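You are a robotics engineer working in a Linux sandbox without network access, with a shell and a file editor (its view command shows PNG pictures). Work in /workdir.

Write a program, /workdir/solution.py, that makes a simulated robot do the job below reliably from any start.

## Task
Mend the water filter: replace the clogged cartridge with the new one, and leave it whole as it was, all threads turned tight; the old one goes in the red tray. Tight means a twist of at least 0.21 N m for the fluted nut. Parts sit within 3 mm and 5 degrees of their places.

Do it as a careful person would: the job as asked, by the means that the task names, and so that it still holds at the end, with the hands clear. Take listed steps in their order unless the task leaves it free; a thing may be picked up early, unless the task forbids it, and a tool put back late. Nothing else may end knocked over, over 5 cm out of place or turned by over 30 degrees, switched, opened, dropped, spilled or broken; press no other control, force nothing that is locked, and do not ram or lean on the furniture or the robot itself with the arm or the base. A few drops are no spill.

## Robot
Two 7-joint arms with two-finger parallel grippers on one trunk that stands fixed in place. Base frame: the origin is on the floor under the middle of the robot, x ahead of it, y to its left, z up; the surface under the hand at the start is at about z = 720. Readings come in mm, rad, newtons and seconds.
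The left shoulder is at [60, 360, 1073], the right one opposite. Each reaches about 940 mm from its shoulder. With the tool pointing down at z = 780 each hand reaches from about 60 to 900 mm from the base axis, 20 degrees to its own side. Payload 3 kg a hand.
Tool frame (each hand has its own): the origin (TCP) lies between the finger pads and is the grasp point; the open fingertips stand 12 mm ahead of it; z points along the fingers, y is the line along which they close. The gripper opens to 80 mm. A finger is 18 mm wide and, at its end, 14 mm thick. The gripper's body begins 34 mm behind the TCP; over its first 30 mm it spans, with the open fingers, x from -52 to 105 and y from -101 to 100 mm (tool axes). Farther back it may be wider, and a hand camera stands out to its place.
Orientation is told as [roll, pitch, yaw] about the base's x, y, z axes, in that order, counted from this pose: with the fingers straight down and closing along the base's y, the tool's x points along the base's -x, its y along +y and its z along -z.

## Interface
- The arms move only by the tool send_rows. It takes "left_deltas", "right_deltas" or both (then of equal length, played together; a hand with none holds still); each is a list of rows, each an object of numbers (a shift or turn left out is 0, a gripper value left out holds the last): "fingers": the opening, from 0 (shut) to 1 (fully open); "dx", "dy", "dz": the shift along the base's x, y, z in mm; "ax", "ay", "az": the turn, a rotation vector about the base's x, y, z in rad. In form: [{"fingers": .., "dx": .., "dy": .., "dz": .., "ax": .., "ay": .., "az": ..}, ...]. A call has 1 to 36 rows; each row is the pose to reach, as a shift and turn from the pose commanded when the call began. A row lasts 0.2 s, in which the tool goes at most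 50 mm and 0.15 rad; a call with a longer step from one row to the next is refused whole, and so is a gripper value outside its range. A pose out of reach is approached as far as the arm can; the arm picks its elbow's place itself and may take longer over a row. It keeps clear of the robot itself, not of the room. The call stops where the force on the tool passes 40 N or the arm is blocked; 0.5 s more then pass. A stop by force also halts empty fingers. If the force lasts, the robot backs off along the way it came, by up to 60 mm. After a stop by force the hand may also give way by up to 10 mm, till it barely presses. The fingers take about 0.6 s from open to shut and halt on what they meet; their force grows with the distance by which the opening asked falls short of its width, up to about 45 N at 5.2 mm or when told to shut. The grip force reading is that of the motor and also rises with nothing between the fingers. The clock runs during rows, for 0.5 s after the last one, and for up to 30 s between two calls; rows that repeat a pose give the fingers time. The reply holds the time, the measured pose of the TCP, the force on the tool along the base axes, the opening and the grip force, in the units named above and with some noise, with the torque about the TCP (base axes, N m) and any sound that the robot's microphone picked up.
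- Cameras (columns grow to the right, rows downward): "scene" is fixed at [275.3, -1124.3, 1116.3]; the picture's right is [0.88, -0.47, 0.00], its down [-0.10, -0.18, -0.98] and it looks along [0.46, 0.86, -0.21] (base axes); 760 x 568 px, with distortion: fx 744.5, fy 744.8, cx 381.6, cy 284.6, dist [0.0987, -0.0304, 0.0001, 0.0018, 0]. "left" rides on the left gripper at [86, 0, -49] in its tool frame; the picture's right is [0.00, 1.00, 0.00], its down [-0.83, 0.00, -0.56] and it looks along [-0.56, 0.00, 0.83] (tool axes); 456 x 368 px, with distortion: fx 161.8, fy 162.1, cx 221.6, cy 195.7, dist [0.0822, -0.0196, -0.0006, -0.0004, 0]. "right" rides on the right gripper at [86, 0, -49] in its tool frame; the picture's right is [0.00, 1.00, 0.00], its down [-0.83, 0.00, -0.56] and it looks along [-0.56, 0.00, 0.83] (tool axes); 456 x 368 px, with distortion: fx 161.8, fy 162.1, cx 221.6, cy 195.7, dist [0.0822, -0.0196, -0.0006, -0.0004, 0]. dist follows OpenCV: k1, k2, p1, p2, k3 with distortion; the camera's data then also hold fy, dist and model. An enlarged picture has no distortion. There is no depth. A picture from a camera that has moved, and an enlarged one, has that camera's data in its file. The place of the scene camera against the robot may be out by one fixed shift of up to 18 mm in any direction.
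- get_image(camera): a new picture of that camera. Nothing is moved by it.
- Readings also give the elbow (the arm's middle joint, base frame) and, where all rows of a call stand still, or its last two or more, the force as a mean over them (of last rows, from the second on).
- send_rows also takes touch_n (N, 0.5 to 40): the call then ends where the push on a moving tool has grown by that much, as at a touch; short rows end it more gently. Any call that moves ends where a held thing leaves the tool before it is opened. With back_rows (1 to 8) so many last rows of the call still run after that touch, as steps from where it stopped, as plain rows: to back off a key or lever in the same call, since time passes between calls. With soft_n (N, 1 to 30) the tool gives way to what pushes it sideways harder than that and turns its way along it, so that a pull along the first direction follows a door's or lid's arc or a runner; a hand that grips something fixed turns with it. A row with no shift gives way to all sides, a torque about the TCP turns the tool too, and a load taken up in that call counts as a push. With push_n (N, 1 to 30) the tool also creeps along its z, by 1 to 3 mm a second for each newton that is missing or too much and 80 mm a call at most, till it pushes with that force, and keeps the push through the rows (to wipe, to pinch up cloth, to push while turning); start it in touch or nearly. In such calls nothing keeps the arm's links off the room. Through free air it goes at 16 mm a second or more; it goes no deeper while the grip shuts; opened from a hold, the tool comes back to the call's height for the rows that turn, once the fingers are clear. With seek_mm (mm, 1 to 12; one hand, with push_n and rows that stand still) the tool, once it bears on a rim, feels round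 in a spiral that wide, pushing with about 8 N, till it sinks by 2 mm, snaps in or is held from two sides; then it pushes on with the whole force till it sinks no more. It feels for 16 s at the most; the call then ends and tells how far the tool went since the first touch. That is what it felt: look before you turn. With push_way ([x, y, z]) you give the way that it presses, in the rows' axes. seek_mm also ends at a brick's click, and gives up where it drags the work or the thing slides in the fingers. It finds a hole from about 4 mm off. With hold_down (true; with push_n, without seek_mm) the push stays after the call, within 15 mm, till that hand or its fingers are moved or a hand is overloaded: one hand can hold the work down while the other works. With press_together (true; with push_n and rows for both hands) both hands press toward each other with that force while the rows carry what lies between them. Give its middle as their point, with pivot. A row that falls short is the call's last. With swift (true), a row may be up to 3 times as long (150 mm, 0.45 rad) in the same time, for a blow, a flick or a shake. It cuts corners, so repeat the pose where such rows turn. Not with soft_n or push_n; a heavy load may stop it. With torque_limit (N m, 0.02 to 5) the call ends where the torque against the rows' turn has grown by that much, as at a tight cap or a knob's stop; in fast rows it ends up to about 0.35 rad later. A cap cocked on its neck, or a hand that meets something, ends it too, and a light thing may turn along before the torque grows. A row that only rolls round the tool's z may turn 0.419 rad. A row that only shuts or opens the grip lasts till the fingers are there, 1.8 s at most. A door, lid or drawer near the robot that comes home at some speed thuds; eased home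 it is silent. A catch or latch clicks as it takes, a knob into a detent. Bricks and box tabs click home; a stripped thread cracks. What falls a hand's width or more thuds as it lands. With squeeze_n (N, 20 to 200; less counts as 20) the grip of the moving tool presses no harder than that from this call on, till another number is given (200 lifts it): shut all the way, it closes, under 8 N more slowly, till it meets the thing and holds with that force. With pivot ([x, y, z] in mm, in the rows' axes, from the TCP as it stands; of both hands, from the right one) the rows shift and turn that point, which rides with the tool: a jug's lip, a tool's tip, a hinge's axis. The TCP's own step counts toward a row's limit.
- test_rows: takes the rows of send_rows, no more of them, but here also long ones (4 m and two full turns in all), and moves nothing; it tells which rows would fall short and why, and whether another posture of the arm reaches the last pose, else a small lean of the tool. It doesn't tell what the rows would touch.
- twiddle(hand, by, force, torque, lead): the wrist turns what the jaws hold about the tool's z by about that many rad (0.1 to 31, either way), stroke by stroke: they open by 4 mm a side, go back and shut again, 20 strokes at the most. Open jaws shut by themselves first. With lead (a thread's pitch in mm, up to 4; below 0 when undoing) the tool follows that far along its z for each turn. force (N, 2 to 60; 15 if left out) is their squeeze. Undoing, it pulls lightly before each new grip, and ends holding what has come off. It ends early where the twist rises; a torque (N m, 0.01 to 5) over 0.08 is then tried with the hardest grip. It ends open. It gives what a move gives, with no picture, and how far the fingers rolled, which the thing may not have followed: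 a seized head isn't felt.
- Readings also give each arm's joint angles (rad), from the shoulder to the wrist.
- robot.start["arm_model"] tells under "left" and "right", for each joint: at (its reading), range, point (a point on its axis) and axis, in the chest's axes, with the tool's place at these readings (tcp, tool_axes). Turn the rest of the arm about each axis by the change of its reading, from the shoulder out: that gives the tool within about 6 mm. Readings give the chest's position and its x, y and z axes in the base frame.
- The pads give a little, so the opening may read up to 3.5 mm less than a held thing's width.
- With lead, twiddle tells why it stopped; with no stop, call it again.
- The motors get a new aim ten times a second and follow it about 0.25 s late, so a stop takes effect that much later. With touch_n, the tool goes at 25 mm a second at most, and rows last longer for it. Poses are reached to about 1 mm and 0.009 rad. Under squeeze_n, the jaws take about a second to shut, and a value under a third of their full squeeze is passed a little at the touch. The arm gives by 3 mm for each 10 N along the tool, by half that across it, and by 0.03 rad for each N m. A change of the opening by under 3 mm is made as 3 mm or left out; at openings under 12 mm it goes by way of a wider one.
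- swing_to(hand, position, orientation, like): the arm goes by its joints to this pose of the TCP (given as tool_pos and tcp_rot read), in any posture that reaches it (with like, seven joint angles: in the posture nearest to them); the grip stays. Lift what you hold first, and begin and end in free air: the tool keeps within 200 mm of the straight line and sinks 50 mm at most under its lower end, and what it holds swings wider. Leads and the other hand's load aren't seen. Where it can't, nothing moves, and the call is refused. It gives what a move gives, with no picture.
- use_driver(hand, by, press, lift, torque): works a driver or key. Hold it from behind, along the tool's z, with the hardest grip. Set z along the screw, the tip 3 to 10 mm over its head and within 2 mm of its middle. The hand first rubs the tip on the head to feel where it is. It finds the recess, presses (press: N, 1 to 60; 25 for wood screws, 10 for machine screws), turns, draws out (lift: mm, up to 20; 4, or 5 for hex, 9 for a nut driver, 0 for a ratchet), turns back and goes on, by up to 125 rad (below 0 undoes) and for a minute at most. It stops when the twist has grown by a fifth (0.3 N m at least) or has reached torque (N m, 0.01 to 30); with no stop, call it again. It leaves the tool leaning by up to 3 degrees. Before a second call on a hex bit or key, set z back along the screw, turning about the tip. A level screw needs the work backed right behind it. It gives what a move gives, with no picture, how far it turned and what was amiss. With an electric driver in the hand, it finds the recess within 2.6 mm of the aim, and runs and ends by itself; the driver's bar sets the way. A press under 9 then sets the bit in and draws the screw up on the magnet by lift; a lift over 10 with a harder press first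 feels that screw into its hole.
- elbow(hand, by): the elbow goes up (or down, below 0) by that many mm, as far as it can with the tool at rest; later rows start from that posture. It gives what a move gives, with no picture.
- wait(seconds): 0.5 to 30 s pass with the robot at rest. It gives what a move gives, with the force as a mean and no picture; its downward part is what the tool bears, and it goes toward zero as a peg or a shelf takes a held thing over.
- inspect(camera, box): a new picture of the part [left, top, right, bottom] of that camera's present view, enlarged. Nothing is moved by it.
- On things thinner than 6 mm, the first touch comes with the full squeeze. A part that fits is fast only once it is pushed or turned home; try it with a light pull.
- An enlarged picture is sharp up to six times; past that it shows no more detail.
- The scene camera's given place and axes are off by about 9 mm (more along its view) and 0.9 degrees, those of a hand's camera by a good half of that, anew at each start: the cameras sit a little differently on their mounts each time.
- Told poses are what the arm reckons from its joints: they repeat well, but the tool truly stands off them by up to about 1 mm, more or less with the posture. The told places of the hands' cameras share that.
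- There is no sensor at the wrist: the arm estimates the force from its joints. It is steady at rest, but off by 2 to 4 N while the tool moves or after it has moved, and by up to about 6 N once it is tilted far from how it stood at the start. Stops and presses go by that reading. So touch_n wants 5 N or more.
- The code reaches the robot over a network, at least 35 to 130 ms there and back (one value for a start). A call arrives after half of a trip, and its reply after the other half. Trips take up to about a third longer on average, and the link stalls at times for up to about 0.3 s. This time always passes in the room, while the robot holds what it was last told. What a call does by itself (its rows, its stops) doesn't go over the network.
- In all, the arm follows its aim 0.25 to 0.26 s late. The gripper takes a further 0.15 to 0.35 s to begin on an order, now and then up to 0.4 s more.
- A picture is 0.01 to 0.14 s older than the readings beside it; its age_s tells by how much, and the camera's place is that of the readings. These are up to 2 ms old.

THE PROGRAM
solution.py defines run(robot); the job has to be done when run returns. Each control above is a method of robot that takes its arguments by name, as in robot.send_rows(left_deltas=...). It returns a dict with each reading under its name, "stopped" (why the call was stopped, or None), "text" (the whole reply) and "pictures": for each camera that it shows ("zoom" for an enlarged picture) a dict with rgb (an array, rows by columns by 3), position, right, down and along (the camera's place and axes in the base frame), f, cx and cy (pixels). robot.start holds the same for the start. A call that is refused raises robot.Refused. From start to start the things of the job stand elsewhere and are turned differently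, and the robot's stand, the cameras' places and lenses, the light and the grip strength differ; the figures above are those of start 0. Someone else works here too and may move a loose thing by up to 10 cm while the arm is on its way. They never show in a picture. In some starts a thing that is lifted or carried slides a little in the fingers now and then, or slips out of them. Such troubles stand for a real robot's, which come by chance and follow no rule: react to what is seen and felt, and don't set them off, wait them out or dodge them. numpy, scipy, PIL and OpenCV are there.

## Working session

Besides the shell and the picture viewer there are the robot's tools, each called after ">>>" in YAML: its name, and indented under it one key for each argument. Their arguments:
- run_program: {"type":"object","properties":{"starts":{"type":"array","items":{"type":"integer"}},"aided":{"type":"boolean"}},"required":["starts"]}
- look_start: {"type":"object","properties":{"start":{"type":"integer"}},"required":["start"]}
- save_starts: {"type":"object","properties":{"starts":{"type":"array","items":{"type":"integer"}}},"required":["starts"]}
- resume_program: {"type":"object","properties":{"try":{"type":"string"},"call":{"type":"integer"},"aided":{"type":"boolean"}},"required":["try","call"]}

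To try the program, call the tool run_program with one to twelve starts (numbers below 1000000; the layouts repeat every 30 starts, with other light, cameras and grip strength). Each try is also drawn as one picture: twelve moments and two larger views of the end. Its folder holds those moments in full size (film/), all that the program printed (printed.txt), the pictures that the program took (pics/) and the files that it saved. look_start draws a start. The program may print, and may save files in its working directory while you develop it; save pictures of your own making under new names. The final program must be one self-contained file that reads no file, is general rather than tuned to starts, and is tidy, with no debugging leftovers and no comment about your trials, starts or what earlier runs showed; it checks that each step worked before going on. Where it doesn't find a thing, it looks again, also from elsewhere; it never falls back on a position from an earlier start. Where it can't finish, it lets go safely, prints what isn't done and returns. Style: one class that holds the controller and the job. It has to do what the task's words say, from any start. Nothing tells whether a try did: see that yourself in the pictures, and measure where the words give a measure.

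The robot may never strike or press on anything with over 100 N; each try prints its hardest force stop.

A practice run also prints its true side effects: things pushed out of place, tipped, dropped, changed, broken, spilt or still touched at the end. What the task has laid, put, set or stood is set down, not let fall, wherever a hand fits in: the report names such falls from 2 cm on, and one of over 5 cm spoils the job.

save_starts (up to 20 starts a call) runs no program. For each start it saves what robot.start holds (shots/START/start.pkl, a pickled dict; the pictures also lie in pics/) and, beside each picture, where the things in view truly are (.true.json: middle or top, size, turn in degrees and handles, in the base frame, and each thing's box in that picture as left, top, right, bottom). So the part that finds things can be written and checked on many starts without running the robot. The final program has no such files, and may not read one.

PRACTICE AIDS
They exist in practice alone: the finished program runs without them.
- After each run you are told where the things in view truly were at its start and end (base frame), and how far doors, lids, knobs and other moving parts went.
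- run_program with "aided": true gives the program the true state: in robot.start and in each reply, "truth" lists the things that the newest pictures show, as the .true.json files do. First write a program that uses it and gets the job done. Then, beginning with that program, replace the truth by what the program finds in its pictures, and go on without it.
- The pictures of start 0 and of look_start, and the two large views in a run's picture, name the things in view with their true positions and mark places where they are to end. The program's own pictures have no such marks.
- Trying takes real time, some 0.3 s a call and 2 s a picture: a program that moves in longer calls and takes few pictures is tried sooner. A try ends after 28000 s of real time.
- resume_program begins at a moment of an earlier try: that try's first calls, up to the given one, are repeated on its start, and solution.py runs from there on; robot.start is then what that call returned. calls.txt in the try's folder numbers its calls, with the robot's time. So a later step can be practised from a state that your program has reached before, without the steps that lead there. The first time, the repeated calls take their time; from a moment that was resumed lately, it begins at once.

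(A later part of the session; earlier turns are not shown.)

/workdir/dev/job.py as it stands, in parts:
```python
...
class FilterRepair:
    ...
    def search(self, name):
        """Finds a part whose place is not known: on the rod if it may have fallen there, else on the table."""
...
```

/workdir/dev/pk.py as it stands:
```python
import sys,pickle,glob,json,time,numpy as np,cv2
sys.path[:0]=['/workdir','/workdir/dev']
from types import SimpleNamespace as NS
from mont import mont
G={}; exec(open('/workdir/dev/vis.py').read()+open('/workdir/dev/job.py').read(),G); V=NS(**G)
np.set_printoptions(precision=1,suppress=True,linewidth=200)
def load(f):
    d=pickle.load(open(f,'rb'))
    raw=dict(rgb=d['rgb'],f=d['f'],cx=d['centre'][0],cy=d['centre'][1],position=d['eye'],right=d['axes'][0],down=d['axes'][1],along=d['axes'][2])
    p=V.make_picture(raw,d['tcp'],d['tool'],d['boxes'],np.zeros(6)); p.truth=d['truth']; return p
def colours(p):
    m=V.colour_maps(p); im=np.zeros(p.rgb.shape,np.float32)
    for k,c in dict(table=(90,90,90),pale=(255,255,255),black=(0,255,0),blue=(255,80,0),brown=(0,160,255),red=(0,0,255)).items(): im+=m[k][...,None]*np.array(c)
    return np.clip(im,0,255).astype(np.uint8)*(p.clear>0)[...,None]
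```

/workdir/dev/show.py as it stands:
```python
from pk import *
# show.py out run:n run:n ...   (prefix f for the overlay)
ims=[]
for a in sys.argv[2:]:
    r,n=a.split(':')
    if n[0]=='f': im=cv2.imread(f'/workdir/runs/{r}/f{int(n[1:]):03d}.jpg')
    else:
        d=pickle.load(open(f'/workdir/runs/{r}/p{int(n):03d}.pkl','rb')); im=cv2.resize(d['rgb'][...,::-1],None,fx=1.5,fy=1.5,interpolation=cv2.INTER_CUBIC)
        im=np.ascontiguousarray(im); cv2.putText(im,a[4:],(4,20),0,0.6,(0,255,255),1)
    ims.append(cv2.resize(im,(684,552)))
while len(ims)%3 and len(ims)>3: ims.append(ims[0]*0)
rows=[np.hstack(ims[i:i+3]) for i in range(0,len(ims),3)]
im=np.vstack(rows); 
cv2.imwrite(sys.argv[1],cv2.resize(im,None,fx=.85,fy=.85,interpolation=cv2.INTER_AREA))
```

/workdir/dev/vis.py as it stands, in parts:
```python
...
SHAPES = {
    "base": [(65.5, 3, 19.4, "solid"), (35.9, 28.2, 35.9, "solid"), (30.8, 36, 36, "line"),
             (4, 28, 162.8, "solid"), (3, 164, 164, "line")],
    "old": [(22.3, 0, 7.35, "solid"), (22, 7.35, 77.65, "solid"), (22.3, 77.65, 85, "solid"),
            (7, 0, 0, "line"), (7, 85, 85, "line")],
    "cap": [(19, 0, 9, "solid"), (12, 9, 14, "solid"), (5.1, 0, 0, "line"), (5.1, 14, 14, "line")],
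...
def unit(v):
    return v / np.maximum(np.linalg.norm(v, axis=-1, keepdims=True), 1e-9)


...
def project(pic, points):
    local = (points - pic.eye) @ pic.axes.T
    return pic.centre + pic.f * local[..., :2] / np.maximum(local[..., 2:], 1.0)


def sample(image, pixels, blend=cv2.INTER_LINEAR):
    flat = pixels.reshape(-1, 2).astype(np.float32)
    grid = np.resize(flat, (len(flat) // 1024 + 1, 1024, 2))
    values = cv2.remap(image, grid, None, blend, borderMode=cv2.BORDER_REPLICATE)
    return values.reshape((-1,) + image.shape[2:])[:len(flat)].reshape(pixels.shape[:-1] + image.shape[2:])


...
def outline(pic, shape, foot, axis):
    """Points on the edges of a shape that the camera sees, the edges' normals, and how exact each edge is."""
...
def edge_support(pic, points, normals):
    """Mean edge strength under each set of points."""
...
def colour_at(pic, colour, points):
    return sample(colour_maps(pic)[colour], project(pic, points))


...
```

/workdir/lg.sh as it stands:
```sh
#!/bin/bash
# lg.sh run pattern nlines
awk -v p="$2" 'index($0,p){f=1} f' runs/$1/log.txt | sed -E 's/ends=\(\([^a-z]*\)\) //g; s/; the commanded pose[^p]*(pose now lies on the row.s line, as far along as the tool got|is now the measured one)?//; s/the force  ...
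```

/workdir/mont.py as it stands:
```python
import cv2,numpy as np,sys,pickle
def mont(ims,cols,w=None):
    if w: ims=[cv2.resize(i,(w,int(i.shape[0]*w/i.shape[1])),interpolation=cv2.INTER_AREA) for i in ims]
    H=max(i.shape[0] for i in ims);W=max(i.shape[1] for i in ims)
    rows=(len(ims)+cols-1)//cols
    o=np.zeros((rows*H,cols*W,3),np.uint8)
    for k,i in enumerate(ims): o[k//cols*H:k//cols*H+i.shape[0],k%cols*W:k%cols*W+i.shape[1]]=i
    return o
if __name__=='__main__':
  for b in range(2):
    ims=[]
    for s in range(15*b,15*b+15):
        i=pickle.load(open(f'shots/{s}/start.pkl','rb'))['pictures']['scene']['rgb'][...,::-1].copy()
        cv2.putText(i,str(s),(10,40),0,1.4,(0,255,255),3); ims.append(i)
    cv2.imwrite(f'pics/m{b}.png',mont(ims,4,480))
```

>>> run_program:
  starts: [3,4,8,10,12,16,20,21,23,24,25,28]
  aided: true

```text
start 3: the program ran to its end; ended at 944 s after 451 calls; force stops 0; side effects: none; picture: runs/015_start3/film.png
truly, at the start (base frame, mm): water filter base middle [776.0, -49.0, 802.0], turned -55.0 degrees; new cartridge middle [762.0, 216.0, 762.0], turned 99.0 degrees; sealing cap middle [754.0, -40.0, 840.0], turned -55.0 degrees; clear filter housing middle [754.0, -40.0, 810.0], turned -55.0 degrees; fluted nut middle [754.0, -40.0, 880.0], turned -55.0 degrees; clogged cartridge middle [754.0, -40.0, 790.0], turned -55.0 degrees; scrap top [707.0, -292.0, 724.0], turned -61.0 degrees; red tray middle [707.0, -292.0, 735.0], turned -61.0 degrees
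truly, at the end (base frame, mm): 
360s #106 set_down: the sealing cap is not in the fingers
709s #290 thread_on: the housing does not go over the rod
780s #328 take: a move of the right hand failed (stopped in row 5 (right hand): the held thing left the tool; the commanded pose is now the measured one)
817s #353 bring: no hand can move the fluted nut
841s #369 bring: no hand can move the fluted nut
861s #385 bring: no hand can move the fluted nut
880s #401 bring: no hand can move the fluted nut
900s #417 bring: no hand can move the fluted nut
920s #433 bring: no hand can move the fluted nut
940s #449 bring: no hand can move the fluted nut
Stopped: no hand can move the fluted nut. Not done: fluted nut to the rod.

start 4: the program ran to its end; ended at 941 s after 341 calls; force stops 0; side effects: none; picture: runs/015_start4/film.png
truly, at the start (base frame, mm): water filter base middle [774.0, 23.0, 802.0], turned -99.0 degrees; new cartridge middle [780.0, 348.0, 762.0], turned 137.0 degrees; sealing cap middle [764.0, 45.0, 840.0], turned -99.0 degrees; clear filter housing middle [764.0, 45.0, 810.0], turned -99.0 degrees; fluted nut middle [764.0, 45.0, 880.0], turned -99.0 degrees; clogged cartridge middle [764.0, 45.0, 790.0], turned -99.0 degrees; scrap top [686.0, -281.0, 724.0], turned -62.0 degrees; red tray middle [686.0, -281.0, 735.0], turned -62.0 degrees
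truly, at the end (base frame, mm): water filter base middle [774.0, 23.0, 802.0], turned -99.0 degrees; new cartridge middle [765.0, 46.0, 790.0], turned 88.0 degrees; sealing cap middle [764.0, 46.0, 840.0], turned -91.0 degrees; clear filter housing middle [765.0, 46.0, 810.0], turned -92.0 degrees; fluted nut middle [764.0, 45.0, 880.0], turned -105.0 degrees; clogged cartridge middle [688.0, -285.0, 766.0], turned -121.0 degrees; scrap top [686.0, -281.0, 724.0], turned -62.0 degrees; red tray middle [686.0, -281.0, 735.0], turned -62.0 degrees
442s #140 take: a move of the left hand failed (stopped in row 6 (left hand): the held thing left the tool; the commanded pose is now the measured one)

start 8: the program ran to its end; ended at 642 s after 262 calls; force stops 0; side effects: none; picture: runs/015_start8/film.png
truly, at the start (base frame, mm): water filter base middle [797.0, -57.0, 802.0], turned -65.0 degrees; new cartridge middle [643.0, 1.0, 762.0], turned 7.0 degrees; sealing cap middle [776.0, -44.0, 840.0], turned -65.0 degrees; clear filter housing middle [776.0, -44.0, 810.0], turned -65.0 degrees; fluted nut middle [776.0, -44.0, 880.0], turned -65.0 degrees; clogged cartridge middle [776.0, -44.0, 790.0], turned -65.0 degrees; scrap top [763.0, -513.0, 724.0], turned -126.0 degrees
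truly, at the end (base frame, mm): water filter base middle [797.0, -57.0, 802.0], turned -65.0 degrees; new cartridge middle [643.0, 1.0, 762.0], turned 7.0 degrees; sealing cap middle [776.0, -44.0, 840.0], turned -65.0 degrees; clear filter housing middle [776.0, -44.0, 810.0], turned -65.0 degrees; fluted nut middle [698.0, -283.0, 734.0], turned 146.0 degrees; clogged cartridge middle [776.0, -44.0, 790.0], turned -65.0 degrees; scrap top [763.0, -513.0, 724.0], turned -126.0 degrees; red tray middle [763.0, -513.0, 735.0], turned -126.0 degrees
273s #59 set_down: a move of the right hand failed (the held thing left the tool)
319s #85 bring: no hand can move the fluted nut
342s #98 sight_part: the fluted nut is not where it was
371s #114 bring: no hand can move the fluted nut
394s #127 sight_part: the fluted nut is not where it was
423s #143 bring: no hand can move the fluted nut
445s #156 sight_part: the fluted nut is not where it was
474s #172 bring: no hand can move the fluted nut
497s #185 sight_part: the fluted nut is not where it was
526s #201 bring: no hand can move the fluted nut
549s #214 sight_part: the fluted nut is not where it was
578s #231 bring: no hand can move the fluted nut
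604s #244 sight_part: the fluted nut is not where it was
635s #260 bring: no hand can move the fluted nut
Stopped: no hand can move the fluted nut. Not done: clogged cartridge to the tray, new cartridge to the rod, sealing cap to the rod, housing to the rod, fluted nut to the rod.

start 10: the program ran to its end; ended at 1253 s after 659 calls; force stops 0; side effects: none; picture: runs/015_start10/film.png
truly, at the start (base frame, mm): water filter base middle [810.0, 67.0, 802.0], turned -94.0 degrees; new cartridge middle [813.0, 270.0, 762.0], turned -16.0 degrees; sealing cap middle [798.0, 88.0, 840.0], turned -94.0 degrees; clear filter housing middle [798.0, 88.0, 810.0], turned -94.0 degrees; fluted nut middle [798.0, 88.0, 880.0], turned -94.0 degrees; clogged cartridge middle [798.0, 88.0, 790.0], turned -94.0 degrees; scrap top [727.0, -355.0, 724.0], turned -128.0 degrees; red tray middle [727.0, -355.0, 735.0], turned -128.0 degrees
truly, at the end (base frame, mm): water filter base middle [810.0, 67.0, 802.0], turned -94.0 degrees; new cartridge middle [798.0, 87.0, 790.0], turned -30.0 degrees; sealing cap middle [721.0, 229.0, 727.0], turned 101.0 degrees; clear filter housing middle [660.0, 394.0, 782.0], turned -68.0 degrees; fluted nut middle [660.0, 124.0, 728.0], turned -89.0 degrees; clogged cartridge middle [728.0, -355.0, 766.0], turned -123.0 degrees; scrap top [727.0, -355.0, 724.0], turned -128.0 degrees; red tray middle [727.0, -355.0, 735.0], turned -128.0 degrees
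354s #103 set_down: a move of the left hand failed (the held thing left the tool)
642s #265 thread_on: the sealing cap does not go over the rod
658s #277 sight_part: the right hand fell short of its goal
726s #319 thread_on: the sealing cap does not go over the rod
741s #331 sight_part: the right hand fell short of its goal
810s #374 thread_on: the sealing cap does not go over the rod
826s #387 sight_part: the right hand fell short of its goal
895s #430 thread_on: the sealing cap does not go over the rod
910s #442 sight_part: the right hand fell short of its goal
983s #485 thread_on: the sealing cap does not go over the rod
999s #498 sight_part: the right hand fell short of its goal
1069s #542 thread_on: the sealing cap does not go over the rod
1084s #554 sight_part: the right hand fell short of its goal
1148s #593 thread_on: the sealing cap does not go over the rod
1164s #605 sight_part: the right hand fell short of its goal
1232s #648 thread_on: the sealing cap does not go over the rod
Stopped: the sealing cap does not go over the rod. Not done: sealing cap to the rod, housing to the rod, fluted nut to the rod.

start 12: the program ran to its end; ended at 1182 s after 501 calls; force stops 0; side effects: none; picture: runs/015_start12/film.png
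truly, at the start (base frame, mm): water filter base middle [762.0, -116.0, 802.0], turned -131.0 degrees; new cartridge middle [859.0, 78.0, 762.0], turned -143.0 degrees; sealing cap middle [765.0, -92.0, 840.0], turned -131.0 degrees; clear filter housing middle [765.0, -92.0, 810.0], turned -131.0 degrees; fluted nut middle [765.0, -92.0, 880.0], turned -131.0 degrees; clogged cartridge middle [765.0, -92.0, 790.0], turned -131.0 degrees; scrap top [831.0, -425.0, 724.0], turned -105.0 degrees
truly, at the end (base frame, mm): water filter base middle [762.0, -116.0, 802.0], turned -131.0 degrees; new cartridge middle [765.0, -93.0, 790.0], turned -155.0 degrees; sealing cap middle [766.0, -92.0, 840.0], turned -83.0 degrees; clear filter housing middle [766.0, -92.0, 810.0], turned -138.0 degrees; fluted nut middle [765.0, -92.0, 880.0], turned 29.0 degrees; clogged cartridge middle [829.0, -427.0, 766.0], turned -162.0 degrees; scrap top [831.0, -425.0, 724.0], turned -105.0 degrees
316s #82 set_down: a move of the right hand failed (the held thing left the tool)
386s #125 set_down: a move of the right hand failed (stopped in row 2 (right hand): the held thing left the tool; the commanded pose is now the measured one)
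449s #166 take: a move of the right hand failed (stopped in row 5 (right hand): the held thing left the tool; the commanded pose is now the measured one)
622s #262 sight_part: the clogged cartridge is not where it was
808s #360 thread_on: a move of the right hand failed (the held thing left the tool)

start 16: the program ran to its end; ended at 967 s after 488 calls; force stops 0; side effects: wf seal on the floor; picture: runs/015_start16/film.png
truly, at the start (base frame, mm): water filter base middle [738.0, 74.0, 802.0], turned -109.0 degrees; new cartridge middle [816.0, 236.0, 762.0], turned -128.0 degrees; sealing cap middle [733.0, 98.0, 840.0], turned -109.0 degrees; clear filter housing middle [733.0, 98.0, 810.0], turned -109.0 degrees; fluted nut middle [733.0, 98.0, 880.0], turned -109.0 degrees; clogged cartridge middle [733.0, 98.0, 790.0], turned -109.0 degrees; scrap top [783.0, -202.0, 724.0], turned -63.0 degrees; red tray middle [783.0, -202.0, 735.0], turned -63.0 degrees
truly, at the end (base frame, mm): 
370s #104 set_down: a move of the left hand failed (the held thing left the tool)
451s #158 bring: the sealing cap was not found
536s #213 bring: the sealing cap was not found
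618s #267 bring: the sealing cap was not found
702s #320 bring: the sealing cap was not found
789s #377 bring: the sealing cap was not found
874s #431 bring: the sealing cap was not found
960s #486 bring: the sealing cap was not found
Stopped: the sealing cap was not found. Not done: clogged cartridge to the tray, new cartridge to the rod, sealing cap to the rod, housing to the rod, fluted nut to the rod.

start 20: the program ran to its end; ended at 994 s after 473 calls; force stops 0; side effects: none; picture: runs/015_start20/film.png
truly, at the start (base frame, mm): water filter base middle [813.0, 65.0, 802.0], turned -40.0 degrees; new cartridge middle [658.0, 240.0, 762.0], turned 39.0 degrees; sealing cap middle [789.0, 68.0, 840.0], turned -40.0 degrees; clear filter housing middle [789.0, 68.0, 810.0], turned -40.0 degrees; fluted nut middle [789.0, 68.0, 880.0], turned -40.0 degrees; clogged cartridge middle [789.0, 68.0, 790.0], turned -40.0 degrees; scrap top [745.0, -349.0, 724.0], turned -114.0 degrees; red tray middle [745.0, -349.0, 735.0], turned -114.0 degrees
truly, at the end (base frame, mm): water filter base middle [813.0, 65.0, 802.0], turned -40.0 degrees; new cartridge middle [789.0, 69.0, 790.0], turned 25.0 degrees; sealing cap middle [789.0, 69.0, 840.0], turned -9.0 degrees; clear filter housing middle [788.0, 68.0, 810.0], turned -42.0 degrees; fluted nut middle [680.0, 56.0, 728.0], turned -73.0 degrees; clogged cartridge middle [744.0, -350.0, 766.0], turned -72.0 degrees; scrap top [745.0, -349.0, 724.0], turned -114.0 degrees; red tray middle [745.0, -349.0, 735.0], turned -114.0 degrees
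356s #103 set_down: a move of the left hand failed (the held thing left the tool)
658s #271 thread_on: a move of the left hand failed (the held thing left the tool)
696s #296 bring: no hand can move the fluted nut
726s #311 sight_part: the fluted nut is not where it was
744s #325 bring: no hand can move the fluted nut
774s #340 sight_part: the fluted nut is not where it was
793s #354 bring: no hand can move the fluted nut
823s #369 sight_part: the fluted nut is not where it was
841s #383 bring: no hand can move the fluted nut
870s #398 sight_part: the fluted nut is not where it was
888s #412 bring: no hand can move the fluted nut
918s #427 sight_part: the fluted nut is not where it was
936s #441 bring: no hand can move the fluted nut
964s #456 sight_part: the fluted nut is not where it was
982s #471 bring: no hand can move the fluted nut
Stopped: no hand can move the fluted nut. Not done: fluted nut to the rod.

start 21: the program ran to its end; ended at 1028 s after 401 calls; force stops 0; side effects: none; picture: runs/015_start21/film.png
truly, at the start (base frame, mm): water filter base middle [738.0, -9.0, 802.0], turned -54.0 degrees; new cartridge middle [676.0, 235.0, 762.0], turned 59.0 degrees; sealing cap middle [715.0, 0.0, 840.0], turned -54.0 degrees; clear filter housing middle [715.0, 0.0, 810.0], turned -54.0 degrees; fluted nut middle [715.0, 0.0, 880.0], turned -54.0 degrees; clogged cartridge middle [715.0, 0.0, 790.0], turned -54.0 degrees; scrap top [734.0, -311.0, 724.0], turned -112.0 degrees; red tray middle [734.0, -311.0, 735.0], turned -112.0 degrees
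truly, at the end (base frame, mm): water filter base middle [738.0, -9.0, 802.0], turned -54.0 degrees; new cartridge middle [715.0, 0.0, 790.0], turned 45.0 degrees; sealing cap middle [715.0, 0.0, 840.0], turned -79.0 degrees; clear filter housing middle [715.0, 0.0, 810.0], turned -54.0 degrees; fluted nut middle [715.0, 0.0, 880.0], turned -98.0 degrees; clogged cartridge middle [734.0, -347.0, 766.0], turned -81.0 degrees; scrap top [734.0, -311.0, 724.0], turned -112.0 degrees; red tray middle [734.0, -311.0, 735.0], turned -112.0 degrees
277s #63 set_down: a move of the right hand failed (the held thing left the tool)
561s #215 take: a move of the left hand failed (the held thing left the tool)

start 23: the program ran to its end; ended at 1345 s after 653 calls; force stops 0; side effects: none; picture: runs/015_start23/film.png
truly, at the start (base frame, mm): water filter base middle [724.0, 46.0, 802.0], turned -104.0 degrees; new cartridge middle [739.0, 216.0, 762.0], turned -109.0 degrees; sealing cap middle [716.0, 69.0, 840.0], turned -104.0 degrees; clear filter housing middle [716.0, 69.0, 810.0], turned -104.0 degrees; fluted nut middle [716.0, 69.0, 880.0], turned -104.0 degrees; clogged cartridge middle [716.0, 69.0, 790.0], turned -104.0 degrees; scrap top [839.0, -292.0, 724.0], turned -94.0 degrees; red tray middle [839.0, -292.0, 735.0], turned -94.0 degrees
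truly, at the end (base frame, mm): water filter base middle [724.0, 46.0, 802.0], turned -104.0 degrees; new cartridge middle [739.0, 216.0, 762.0], turned -109.0 degrees; sealing cap middle [717.0, 69.0, 840.0], turned -105.0 degrees; clear filter housing middle [714.0, 66.0, 845.0], turned -104.0 degrees; fluted nut middle [585.0, 20.0, 728.0], turned -121.0 degrees; clogged cartridge middle [717.0, 70.0, 790.0], turned -105.0 degrees; scrap top [839.0, -292.0, 724.0], turned -94.0 degrees
335s #84 set_down: a move of the right hand failed (the held thing left the tool)
412s #127 find_base: the filter was not found
478s #165 bring: the housing was not found
554s #208 find_base: the filter was not found
620s #246 bring: the housing was not found
697s #289 find_base: the filter was not found
764s #327 bring: the housing was not found
840s #370 find_base: the filter was not found
906s #408 bring: the housing was not found
983s #451 find_base: the filter was not found
1051s #489 bring: the housing was not found
1128s #532 find_base: the filter was not found
1195s #570 bring: the housing was not found
1273s #613 find_base: the filter was not found
1340s #651 bring: the housing was not found
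Stopped: the housing was not found. Not done: clogged cartridge to the tray, new cartridge to the rod, sealing cap to the rod, housing to the rod, fluted nut to the rod.

start 24: the program ran to its end; ended at 966 s after 360 calls; force stops 0; side effects: none; picture: runs/015_start24/film.png
truly, at the start (base frame, mm): water filter base middle [760.0, 18.0, 802.0], turned -53.0 degrees; new cartridge middle [875.0, 215.0, 762.0], turned 45.0 degrees; sealing cap middle [738.0, 26.0, 840.0], turned -53.0 degrees; clear filter housing middle [738.0, 26.0, 810.0], turned -53.0 degrees; fluted nut middle [738.0, 26.0, 880.0], turned -53.0 degrees; clogged cartridge middle [738.0, 26.0, 790.0], turned -53.0 degrees; scrap top [789.0, -298.0, 724.0], turned -77.0 degrees; red tray middle [789.0, -298.0, 735.0], turned -77.0 degrees
truly, at the end (base frame, mm): water filter base middle [760.0, 18.0, 802.0], turned -53.0 degrees; new cartridge middle [738.0, 25.0, 790.0], turned 29.0 degrees; sealing cap middle [738.0, 25.0, 840.0], turned -81.0 degrees; clear filter housing middle [737.0, 25.0, 810.0], turned -47.0 degrees; fluted nut middle [737.0, 26.0, 880.0], turned -65.0 degrees; clogged cartridge middle [789.0, -299.0, 766.0], turned -78.0 degrees; scrap top [789.0, -298.0, 724.0], turned -77.0 degrees
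421s #125 set_down: a move of the right hand failed (the held thing left the tool)
589s #221 thread_on: a move of the left hand failed (the held thing left the tool)

start 25: the program ran to its end; ended at 1088 s after 414 calls; force stops 0; side effects: none; picture: runs/015_start25/film.png
truly, at the start (base frame, mm): water filter base middle [751.0, -14.0, 802.0], turned -137.0 degrees; new cartridge middle [683.0, 230.0, 762.0], turned 148.0 degrees; sealing cap middle [757.0, 9.0, 840.0], turned -137.0 degrees; clear filter housing middle [757.0, 9.0, 810.0], turned -137.0 degrees; fluted nut middle [757.0, 9.0, 880.0], turned -137.0 degrees; clogged cartridge middle [757.0, 9.0, 790.0], turned -137.0 degrees; scrap top [695.0, -276.0, 724.0], turned -78.0 degrees; red tray middle [695.0, -276.0, 735.0], turned -78.0 degrees
truly, at the end (base frame, mm): water filter base middle [751.0, -14.0, 802.0], turned -137.0 degrees; new cartridge middle [757.0, 10.0, 790.0], turned 132.0 degrees; sealing cap middle [757.0, 9.0, 840.0], turned -130.0 degrees; clear filter housing middle [756.0, 10.0, 810.0], turned -138.0 degrees; fluted nut middle [757.0, 9.0, 880.0], turned 24.0 degrees; clogged cartridge middle [697.0, -279.0, 766.0], turned -60.0 degrees; scrap top [695.0, -276.0, 724.0], turned -78.0 degrees; red tray middle [695.0, -276.0, 735.0], turned -78.0 degrees
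410s #126 set_down: a move of the left hand failed (the held thing left the tool)
442s #148 sight_part: the sealing cap is not where it was
725s #293 thread_on: a move of the left hand failed (the held thing left the tool)

start 28: the program ran to its end; ended at 865 s after 432 calls; force stops 0; side effects: wf seal on the floor; picture: runs/015_start28/film.png
truly, at the start (base frame, mm): water filter base middle [794.0, 80.0, 802.0], turned -94.0 degrees; new cartridge middle [823.0, 227.0, 762.0], turned -87.0 degrees; sealing cap middle [782.0, 101.0, 840.0], turned -94.0 degrees; clear filter housing middle [782.0, 101.0, 810.0], turned -94.0 degrees; fluted nut middle [782.0, 101.0, 880.0], turned -94.0 degrees; clogged cartridge middle [782.0, 101.0, 790.0], turned -94.0 degrees; scrap top [707.0, -258.0, 724.0], turned -86.0 degrees; red tray middle [707.0, -258.0, 735.0], turned -86.0 degrees
truly, at the end (base frame, mm): water filter base middle [794.0, 80.0, 802.0], turned -94.0 degrees; new cartridge middle [823.0, 227.0, 762.0], turned -87.0 degrees; sealing cap middle [387.0, -85.0, 7.0], turned -90.0 degrees; clear filter housing middle [673.0, 365.0, 782.0], turned -73.0 degrees; fluted nut middle [646.0, 139.0, 728.0], turned -88.0 degrees; clogged cartridge middle [782.0, 101.0, 790.0], turned -94.0 degrees; scrap top [707.0, -258.0, 724.0], turned -86.0 degrees; red tray middle [707.0, -258.0, 735.0], turned -86.0 degrees
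351s #102 set_down: a move of the left hand failed (the held thing left the tool)
397s #135 bring: no hand can move the sealing cap
423s #150 sight_part: the sealing cap is not where it was
481s #189 bring: the sealing cap was not found
549s #234 bring: no hand can move the sealing cap
576s #249 sight_part: the sealing cap is not where it was
637s #288 bring: the sealing cap was not found
710s #335 bring: the sealing cap was not found
784s #385 bring: the sealing cap was not found
858s #430 bring: no hand can move the sealing cap
Stopped: no hand can move the sealing cap. Not done: clogged cartridge to the tray, new cartridge to the rod, sealing cap to the rod, housing to the rod, fluted nut to the rod.
```

```bash
cd /workdir; for s in 3 8 20; do echo "== $s"; n=$(grep -n "no hand can" runs/015_start$s/log.txt | head -1 | cut -d: -f1); head -$n runs/015_start$s/log.txt | grep -n "truth fluted\|FORCED\|identify\|!!" | tail -6 | cut -c1-200;  head -$n runs/015_start$s/log.txt | grep "fit p.* nut" | tail -27 | awk '{print $NF, $0}' | sort -rn | head -4 | cut -c1-150; done
```

```text
== 3
72:[360s #106] !! set_down the sealing cap is not in the fingers
86:[414s #136] identify (cap,[600.6 43.4 745.0])
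206:[709s #290] !! thread_on the housing does not go over the rod
239:[780s #328] !! take a move of the right hand failed (stopped in row 5 (right hand): the held thing left the tool; the commanded pose is now the measured one)
248:[815s #350] identify (nut,[741.5 -237.6 745.0])
278:[817s #353] !! bring no hand can move the fluted nut
0.68 [817s #353]    fit p353 nut foot [681.2 -227.8 737.9] d [11.7 8.6 -0.90] lean 90.0 score 0.68
0.66 [817s #353]    fit p353 nut foot [678.6 -242.0 739.3] d [3.95 13.7 0.48] lean 90.7 score 0.66
0.63 [817s #353]    fit p353 nut foot [683.0 -227.3 738.7] d [8.4 9.0 -0.10] lean 89.8 score 0.63
0.63 [817s #353]    fit p353 nut foot [672.0 -246.2 738.9] d [-7.2 6.8 0.09] lean 91.1 score 0.63
== 8
15:[65s #42] identify (new,[644.0 24.7 745.0])
33:[273s #59]    FORCED DROP ('nut', 'off') (1, 0.7) [740.0, -93.3, 912.2] 0.0
34:[273s #59] !! set_down a move of the right hand failed (the held thing left the tool)
38:[281s #63]    truth fluted nut [698.0, -283.0, 734.0] 90 146.0
44:[316s #82] identify (nut,[793.6 -439.5 745.0])
75:[319s #85] !! bring no hand can move the fluted nut
0.68 [319s #85]    fit p085 nut foot [714.5 -484.3 733.9] d [5.6 -8.8 -0.93] lean 79.2 score 0.68
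0.68 [319s #85]    fit p085 nut foot [713.1 -486.3 733.6] d [6.8 -6.3 -1.20] lean 79.2 score 0.68
0.43 [319s #85]    fit p085 nut foot [730.0 -499.2 734.7] d [11.4 -7.0 -0.11] lean 91.8 score 0.43
0.43 [319s #85]    fit p085 nut foot [727.4 -496.7 735.0] d [4.3 -7.1 0.20] lean 85.5 score 0.43
== 20
112:[394s #133] identify (cap,[699.4 26.8 745.0])
225:[658s #271]    FORCED DROP ('nut', 'on') (2, 0.8) [756.2, 11.7, 913.0] 0.0
226:[658s #271] !! thread_on a move of the left hand failed (the held thing left the tool)
230:[662s #274]    truth fluted nut [680.0, 56.0, 728.0] 0 -73.0
236:[694s #293] identify (nut,[755.9 -257.4 745.0])
266:[696s #296] !! bring no hand can move the fluted nut
0.65 [696s #296]    fit p296 nut foot [809.3 -320.1 730.8] d [15.1 2.92 0.31] lean 47.1 score 0.65
0.65 [696s #296]    fit p296 nut foot [808.9 -320.1 731.2] d [12.8 -0.22 0.68] lean 47.7 score 0.65
0.52 [696s #296]    fit p296 nut foot [805.5 -330.6 730.4] d [11.3 -3.96 -0.11] lean 48.5 score 0.52
0.48 [696s #296]    fit p296 nut foot [813.6 -314.2 723.7] d [10.2 11.5 -0.28] lean 0.0 score 0.48
```

```bash
cd /workdir; ./lg.sh 015_start10 "FORCED" 14 200;  ./lg.sh 015_start10 "bring (cap,rod)" 45 220
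```

```text
[354s #103]    FORCED DROP ('cap', 'off') (2, 0.7) [705.0, 214.4, 919.3] 0.0
[354s #103] !! set_down a move of the left hand failed (the held thing left the tool)
[354s #103] get_clear ()
[355s #104] take_stock ()
[355s #104] find_base ()
[368s #113] sight_part (left,new,[0.00 0.00])
[371s #116]    fit p116 new foot [812.9 271.1 720.9] d [0.10 -0.13 -0.39] lean 0.0 score 0.93
[371s #116] sight_part (left,nut,[0.00 0.00])
[374s #119]    fit p119 nut foot [661.1 124.8 720.1] d [0.53 -0.31 -0.32] lean 0.0 score 0.78
[374s #119] sight_part (left,housing,[0.00 0.00])
[378s #122]    fit p122 housing foot [659.8 394.9 720.7] d [0.19 -0.14 0.05] lean 0.0 score 0.82
[378s #122] bring (cap,table)
[378s #122] search (cap)
[381s #124]    fit p124 cap foot [799.8 91.2 828.8] d [1.03 2.64 -28.2] lean 0.0 score 0.23
[525s #202] bring (cap,rod)
[525s #202] plan (cap,rod) -> {name=cap site=hand margin=30.00 merit=80.00} 
[525s #202] take (cap,{hand=right start=[0.00 -0.00] axis=[0.00 0.00 -1.00] margin=30.00})
[525s #202] sight_part (right,cap,[0.00 -0.00])
[540s #207]    fit p207 cap foot [646.3 19.0 734.0] d [0.41 -1.16 -0.50] lean 180.0 score 0.93
[545s #211] feel_down (right,[646.3 19.0 736.0],0) -> -0.03 
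[552s #214] hand_over ({name=cap site=hand margin=30.00 merit=80.00})
[557s #216] swing (left,[660.0 45.0 1030.0],<(3, 3)>,(0.20,0.55,0.10,1.80,1.75,1.30,-0.80))
[560s #217] swing (right,[660.0 -45.0 1030.0],<(3, 3)>,(0.20,0.55,0.10,1.80,1.75,1.30,0.80))
[563s #218] pass_load (right,left)
[566s #219]    posture left [0.138, 0.529, 0.161, 1.829, 1.712, 1.321, -0.812] [660.2, 2.3, 1029.3] [286.0, 315.9, 1305.0]
[569s #220]    posture left [0.171, 0.555, 0.182, 1.791, 1.737, 1.272, -0.808] [660.3, -27.5, 1029.1] [288.9, 304.9, 1299.0]
[570s #221]    posture left [0.171, 0.555, 0.182, 1.791, 1.737, 1.272, -0.808] [660.2, -27.4, 1029.2] [288.9, 304.9, 1299.0]
[572s #222]    posture right [0.122, 0.497, 0.089, 1.874, 1.686, 1.398, 0.759] [659.8, -44.7, 1030.1] [279.8, -326.0, 1312.1]
[574s #223]    posture left [0.093, 0.51, 0.148, 1.861, 1.682, 1.365, -0.815] [659.9, 32.8, 1029.0] [283.1, 326.9, 1309.0]
[574s #223] swing (left,[519.9 399.8 1080.4],<(3, 3)>,(0.09,-0.27,-0.17,2.34,-0.05,1.06,0.04))
[578s #225]    posture right [0.12, 0.497, 0.089, 1.874, 1.684, 1.398, 0.759] [660.0, -45.0, 1030.1] [279.8, -326.0, 1312.1]
[581s #226]    posture right [0.045, 0.473, 0.051, 1.909, 1.62, 1.489, 0.757] [660.1, -105.1, 1029.8] [276.9, -346.0, 1316.8]
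[581s #226] swing (right,[520.2 -400.2 1079.8],<(3, 3)>,(-0.21,-0.26,0.12,2.33,0.03,1.07,-0.03))
[584s #227] plan (cap,rod) -> {name=cap site=rod spot=[797.3 88.3 833.0] angles=[0.00 0.00] merit=160.00 margin=30.00} 
[584s #227] thread_on ({name=cap site=rod spot=[797.3 88.3 833.0] angles=[0.00 0.00] merit=160.00 margin=30.00})
[589s #230]    truth sealing cap [765.0, 31.0, 906.0] 0 87.0
[589s #230]    fit p230 stack foot [797.8 88.7 720.4] d [0.55 0.42 0.45] lean 0.0 score 0.62
[589s #231]    fit p231 cap foot [765.3 32.0 899.5] d [0.05 0.20 0.76] lean 0.4 score 0.92
[589s #231] gauge_load ([0.00 0.00]) -> [-0.00 0.00] {name=cap width=38 foot=[0.04 0.36 14.1] axis=[0.01 0.00 -1.00] 
[596s #234]    send_rows {'touch_n': 7} STOP row 21 (left hand): TOUCHpos [798.2, 88.2, 849.7] F [-0.5, 1.0, 1.2] T [-0.22, -0.11, 0.21] gap 34.6 []
[598s #235]    send_rows {'touch_n': 12} STOP row 4 (left hand): TOUCHpos [798.3, 88.3, 849.7] F [-0.5, 0.7, 1.3] T [-0.17, -0.11, 0.22] gap 34.6 []
[599s #236] slide_down (left,[797.8 88.4 847.5],898.53) -> False 
[607s #242]    truth sealing cap [766.0, 31.0, 905.0] 0 88.0
[607s #242]    fit p242 stack foot [797.8 88.6 720.6] d [0.01 -0.09 0.56] lean 0.0 score 0.62
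[607s #243]    truth sealing cap [766.0, 30.0, 905.0] 0 88.0
[607s #243]    fit p243 cap foot [766.1 31.4 898.8] d [-0.00 0.01 0.09] lean 0.3 score 0.92
[607s #243] gauge_load ([0.00 0.00]) -> [-0.00 0.00] {name=cap width=38 foot=[0.05 0.37 14.0] axis=[0.01 -0.00 -1.00] 
[616s #248]    send_rows {'touch_n': 7} STOP row 22 (left hand): TOUCHpos [797.8, 87.9, 849.8] F [-2.3, -0.1, 2.4] T [-0.12, -0.36, 0.2] gap 34.6 []
[618s #249]    send_rows {'touch_n': 12} STOP row 4 (left hand): TOUCHpos [798.0, 88.1, 849.8] F [-2.3, 0.1, 2.4] T [-0.11, -0.36, 0.22] gap 34.6 []
[619s #250] slide_down (left,[797.8 88.3 847.6],898.55) -> False 
[626s #255]    fit p255 stack foot [797.9 88.7 720.4] d [0.04 0.08 0.40] lean 0.0 score 0.60
[626s #256]    truth sealing cap [766.0, 30.0, 904.0] 0 87.0
[626s #256]    fit p256 cap foot [766.0 31.5 898.2] d [-0.15 -0.06 -0.06] lean 0.4 score 0.93
[626s #256] gauge_load ([0.00 0.00]) -> [-0.00 0.00] {name=cap width=38 foot=[0.16 0.25 14.1] axis=[0.01 -0.00 -1.00] 
[635s #261]    send_rows {'touch_n': 7} STOP row 23 (left hand): TOUCHpos [797.9, 88.0, 849.8] F [-0.6, 0.7, 0.7] T [-0.12, -0.14, 0.09] gap 34.6 []
[637s #262]    send_rows {'touch_n': 12} STOP row 4 (left hand): TOUCHpos [797.9, 88.1, 849.8] F [-0.9, 0.7, 0.8] T [-0.11, -0.14, 0.09] gap 34.6 []
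[638s #263] slide_down (left,[798.0 88.4 847.5],898.46) -> False 
[642s #265] !! thread_on the sealing cap does not go over the rod
[642s #265] get_clear ()
```

```bash
cd /workdir/dev; python show.py /tmp/a.png 015_start3:352 015_start3:353 015_start8:84 015_start8:85 015_start20:295 015_start20:296
```

```text
(no output)
```

View /tmp/a.png

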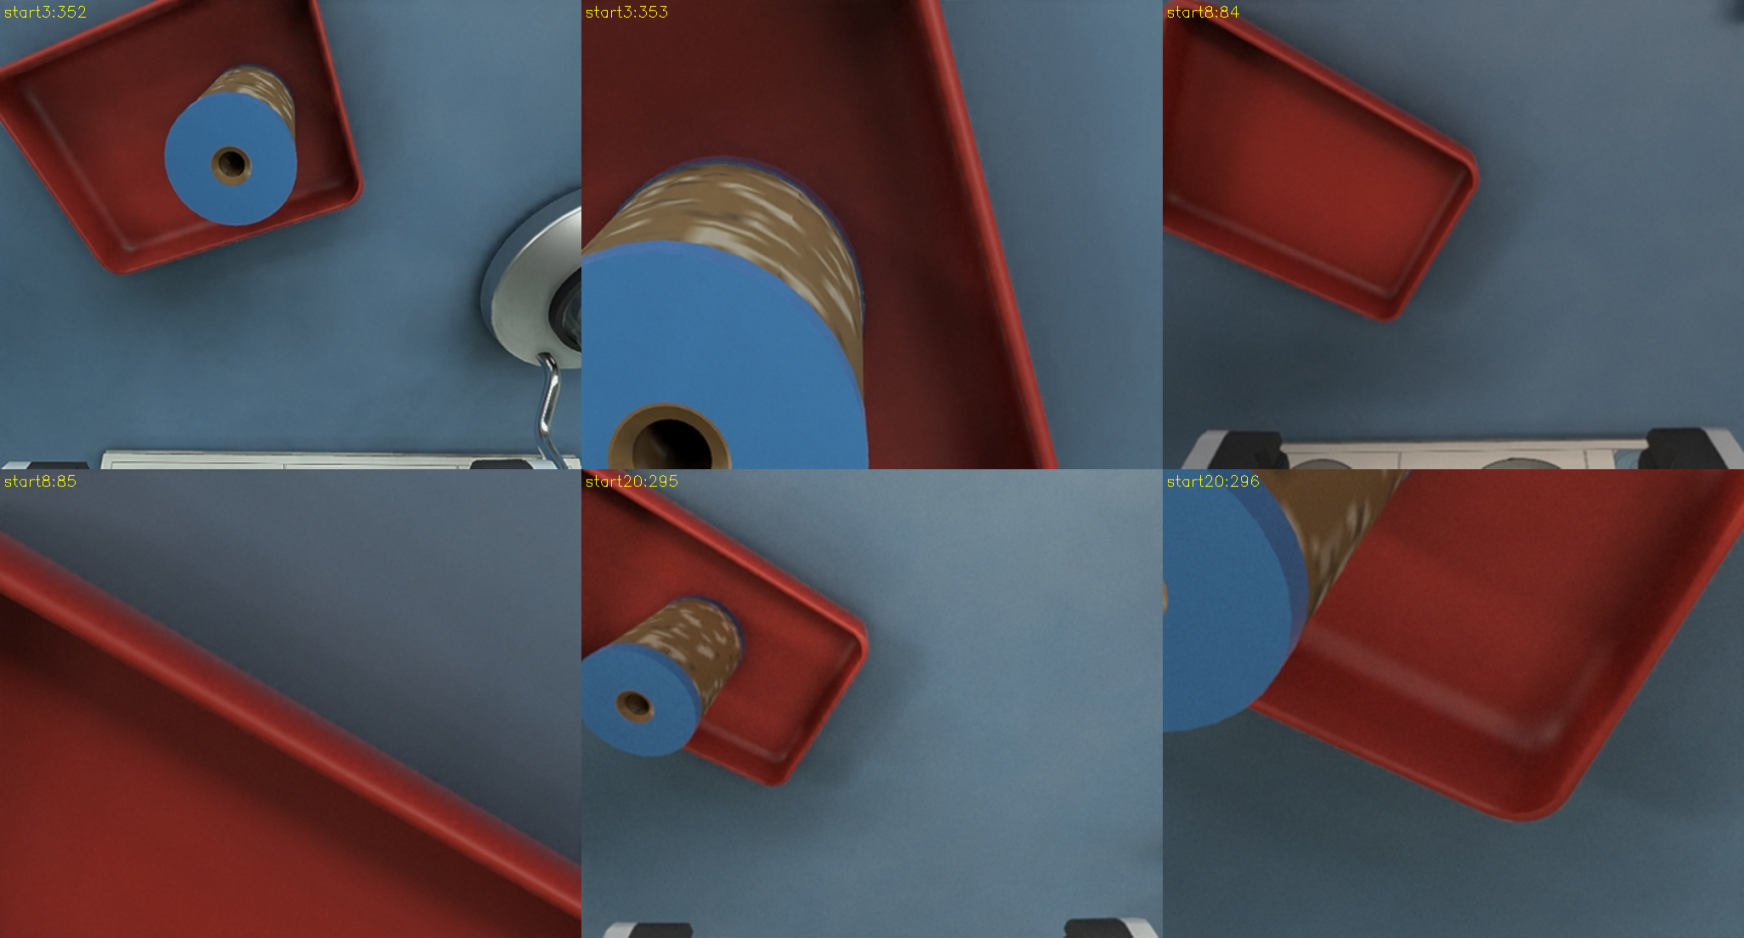

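```bash
cd /workdir/dev; cat > sil.py <<'E'
from pk import *
import re
def inner(name,foot,axis):
    a=V.unit(np.cross(axis,[0.3,0.5,0.8])); b=np.cross(axis,a); t=np.linspace(0,2*np.pi,24,endpoint=False)
    r,lo,hi,_=max(V.SHAPES[name],key=lambda s:s[0])
    return foot+(lo+hi)/2*axis+0.8*r*(np.outer(np.cos(t),a)+np.outer(np.sin(t),b))
rows=[]
for f in sorted(glob.glob('/workdir/runs/015_start*/log.txt')):
    L=open(f).read().split('\n'); d=f[:-7]; seen=set()
    for i,l in enumerate(L):
        m=re.search(r'fit p(\d+) (nut|cap) foot \[([^\]]*)\].*lean ([\d.]+) score ([\d.]+)',l)
        if m and float(m[5])>.55 and m[1] not in seen:
            foot=np.array(m[3].split(),float)
            if foot[2]>760: continue
            seen.add(m[1]); p=load(d+f'p{m[1]}.pkl'); lean=float(m[4])
            ax=V.UP*(1 if lean<90 else -1)
            P=inner(m[2],foot,ax)
            lg=np.log(cv2.GaussianBlur(p.rgb.astype(np.float32),(0,0),.6)+8)
            c=V.sample(lg,V.project(p,P))
            rgb=np.median(np.exp(c)-8,0)
            pts,nr,tr=V.outline(p,V.SHAPES[m[2]],foot,ax)
            sup=V.edge_support(p,pts,nr)
            print(d[-9:],m[1],m[2],lean,m[5],'rgb',rgb,f'r-g {np.median(c[:,0]-c[:,1]):.2f} black {V.colour_at(p,"black",P).mean():.2f} support {sup:.2f}')
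E
python sil.py | awk '{k=$1 $3; if (c[k]++<3) print}' | cut -c1-130
```

```text
_start10/ 069 nut 0.0 0.90 rgb [32.4 38.2 39.1] r-g -0.14 black 0.78 support 0.70
_start10/ 119 nut 0.0 0.78 rgb [39.  45.1 45.8] r-g -0.12 black 0.98 support 0.69
_start10/ 133 cap 0.0 0.58 rgb [38.9 45.  45.5] r-g -0.12 black 0.99 support 0.45
_start10/ 136 cap 180.0 0.95 rgb [30.  36.1 35. ] r-g -0.14 black 0.98 support 0.85
_start10/ 152 cap 180.0 0.95 rgb [37.3 43.7 43.2] r-g -0.14 black 0.98 support 0.83
_start10/ 274 nut 0.0 0.84 rgb [39.4 42.6 42.2] r-g -0.07 black 0.94 support 0.66
_start12/ 069 nut 0.0 0.90 rgb [44.6 46.5 48.6] r-g -0.03 black 0.76 support 0.71
_start12/ 100 nut 0.0 0.78 rgb [44.2 45.1 46.1] r-g -0.01 black 0.97 support 0.71
_start12/ 143 nut 0.0 0.81 rgb [49.1 49.4 51.8] r-g -0.01 black 0.97 support 0.71
_start12/ 237 cap 0.0 0.91 rgb [38.6 39.9 40.2] r-g -0.03 black 0.99 support 0.78
_start12/ 287 cap 0.0 0.93 rgb [44.6 44.7 46. ] r-g -0.01 black 0.99 support 0.84
_start12/ 352 cap 0.0 0.90 rgb [36.9 38.4 39. ] r-g -0.03 black 0.99 support 0.80
_start16/ 069 nut 0.0 0.92 rgb [42.5 45.4 44.7] r-g -0.05 black 0.83 support 0.72
_start16/ 120 nut 0.0 0.83 rgb [46.  47.5 45.7] r-g -0.03 black 0.94 support 0.69
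_start16/ 175 nut 0.0 0.83 rgb [43.9 44.9 43.6] r-g -0.03 black 0.94 support 0.69
_start16/ 486 cap 84.8 0.57 rgb [131.   62.6  56.9] r-g 0.75 black 0.11 support 0.03
_start20/ 069 nut 0.0 0.91 rgb [33.8 34.6 32.9] r-g -0.01 black 0.87 support 0.73
_start20/ 119 nut 0.0 0.78 rgb [36.6 36.7 33.6] r-g -0.00 black 0.99 support 0.68
_start20/ 137 cap 0.0 0.92 rgb [33.6 33.5 30.3] r-g 0.01 black 0.99 support 0.81
_start20/ 141 cap 0.0 0.92 rgb [35.7 35.8 32.7] r-g 0.00 black 0.98 support 0.77
_start20/ 157 cap 0.0 0.93 rgb [37.1 37.8 34.2] r-g -0.02 black 0.99 support 0.78
_start20/ 262 nut 0.0 0.90 rgb [40.4 40.9 38.5] r-g -0.01 black 0.90 support 0.71
_start21/ 090 nut 0.0 0.60 rgb [37. 37. 34.] r-g -0.01 black 0.84 support 0.62
_start21/ 093 nut 180.0 0.82 rgb [44.2 43.6 40.7] r-g 0.01 black 0.82 support 0.51
_start21/ 109 nut 180.0 0.82 rgb [30.6 31.6 29.9] r-g -0.02 black 0.78 support 0.57
_start21/ 151 cap 0.0 0.91 rgb [32.  31.9 28.9] r-g -0.01 black 0.99 support 0.76
_start21/ 206 cap 0.0 0.92 rgb [36.3 37.  33.2] r-g -0.01 black 0.99 support 0.77
_start21/ 247 cap 0.0 0.94 rgb [32.8 32.4 29.4] r-g 0.01 black 1.00 support 0.83
_start23/ 071 nut 0.0 0.90 rgb [41.4 40.7 35.9] r-g 0.00 black 0.81 support 0.71
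_start23/ 134 nut 0.0 0.80 rgb [46.3 42.9 39.1] r-g 0.06 black 0.99 support 0.66
_start23/ 215 nut 0.0 0.81 rgb [44.7 41.5 37.7] r-g 0.06 black 0.99 support 0.66
_start24/ 067 nut 0.0 0.94 rgb [35.5 36.  32.7] r-g -0.01 black 0.86 support 0.71
_start24/ 110 cap 0.0 0.88 rgb [28.2 28.9 25.7] r-g -0.03 black 0.98 support 0.71
_start24/ 142 nut 0.0 0.79 rgb [35.7 36.1 31.9] r-g -0.02 black 0.98 support 0.67
_start24/ 150 cap 0.0 0.93 rgb [31.3 31.5 28.2] r-g -0.01 black 0.99 support 0.82
_start24/ 211 cap 0.0 0.90 rgb [32.8 33.5 30.1] r-g -0.02 black 0.98 support 0.72
_start24/ 234 nut 0.0 0.79 rgb [37.2 37.4 33.8] r-g -0.01 black 0.99 support 0.65
_start25/ 071 nut 0.0 0.92 rgb [48.  49.8 46.4] r-g -0.03 black 0.79 support 0.70
_start25/ 113 cap 0.0 0.88 rgb [42.6 43.8 41.8] r-g -0.02 black 0.98 support 0.74
_start25/ 142 nut 0.0 0.80 rgb [42.  42.5 41.1] r-g -0.01 black 0.93 support 0.67
_start25/ 157 cap 0.0 0.89 rgb [37.2 37.6 36.6] r-g -0.01 black 0.99 support 0.80
_start25/ 263 cap 0.0 0.86 rgb [38.7 40.  37.8] r-g -0.02 black 0.99 support 0.71
_start25/ 306 nut 0.0 0.74 rgb [37.4 37.7 36.7] r-g -0.00 black 0.93 support 0.68
_start28/ 069 nut 0.0 0.92 rgb [40.4 43.2 41.7] r-g -0.06 black 0.79 support 0.73
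_start28/ 118 nut 0.0 0.81 rgb [39.5 41.9 39.4] r-g -0.03 black 0.98 support 0.68
_start28/ 135 cap 89.2 0.57 rgb [96.3 48.5 48.6] r-g 0.88 black 0.06 support 0.02
_start28/ 157 nut 0.0 0.79 rgb [41.  43.1 40.4] r-g -0.04 black 0.98 support 0.67
_start28/ 234 cap 0.0 0.56 rgb [87.9 27.3 22.3] r-g 0.89 black 0.16 support 0.14
_start28/ 430 cap 91.5 0.60 rgb [95.  48.5 43.3] r-g 0.82 black 0.11 support 0.02
5_start3/ 069 nut 0.0 0.90 rgb [35.4 39.7 39.3] r-g -0.10 black 0.82 support 0.69
5_start3/ 125 nut 0.0 0.82 rgb [35.4 38.8 37.5] r-g -0.08 black 0.91 support 0.69
5_start3/ 140 cap 0.0 0.89 rgb [37.8 36.9 33.6] r-g 0.01 black 1.00 support 0.78
5_start3/ 143 cap 0.0 0.90 rgb [42.6 41.6 38.4] r-g 0.00 black 0.96 support 0.74
5_start3/ 160 cap 0.0 0.86 rgb [38.9 38.8 35.5] r-g 0.01 black 0.95 support 0.71
5_start3/ 300 nut 0.0 0.73 rgb [42.9 42.5 39.4] r-g 0.01 black 0.95 support 0.64
5_start4/ 066 nut 0.0 0.88 rgb [40.1 42.3 39.5] r-g -0.04 black 0.79 support 0.67
5_start4/ 109 cap 0.0 0.89 rgb [36.1 37.8 35.7] r-g -0.04 black 0.98 support 0.66
5_start4/ 154 nut 0.0 0.73 rgb [32.6 34.2 31.7] r-g -0.04 black 0.94 support 0.62
5_start4/ 162 cap 0.0 0.93 rgb [30.7 32.1 29.9] r-g -0.03 black 0.99 support 0.76
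5_start4/ 230 cap 0.0 0.90 rgb [35.1 37.  35.3] r-g -0.05 black 0.96 support 0.65
5_start4/ 280 nut 0.0 0.89 rgb [36.9 39.9 37.7] r-g -0.05 black 0.78 support 0.66
5_start8/ 085 nut 79.2 0.68 rgb [71.5 51.3 49.1] r-g 0.74 black 0.09 support 0.04
5_start8/ 114 nut 79.0 0.63 rgb [76. 54. 52.] r-g 0.75 black 0.10 support 0.04
5_start8/ 143 nut 79.1 0.67 rgb [76.  51.5 48.9] r-g 0.76 black 0.10 support 0.04
```

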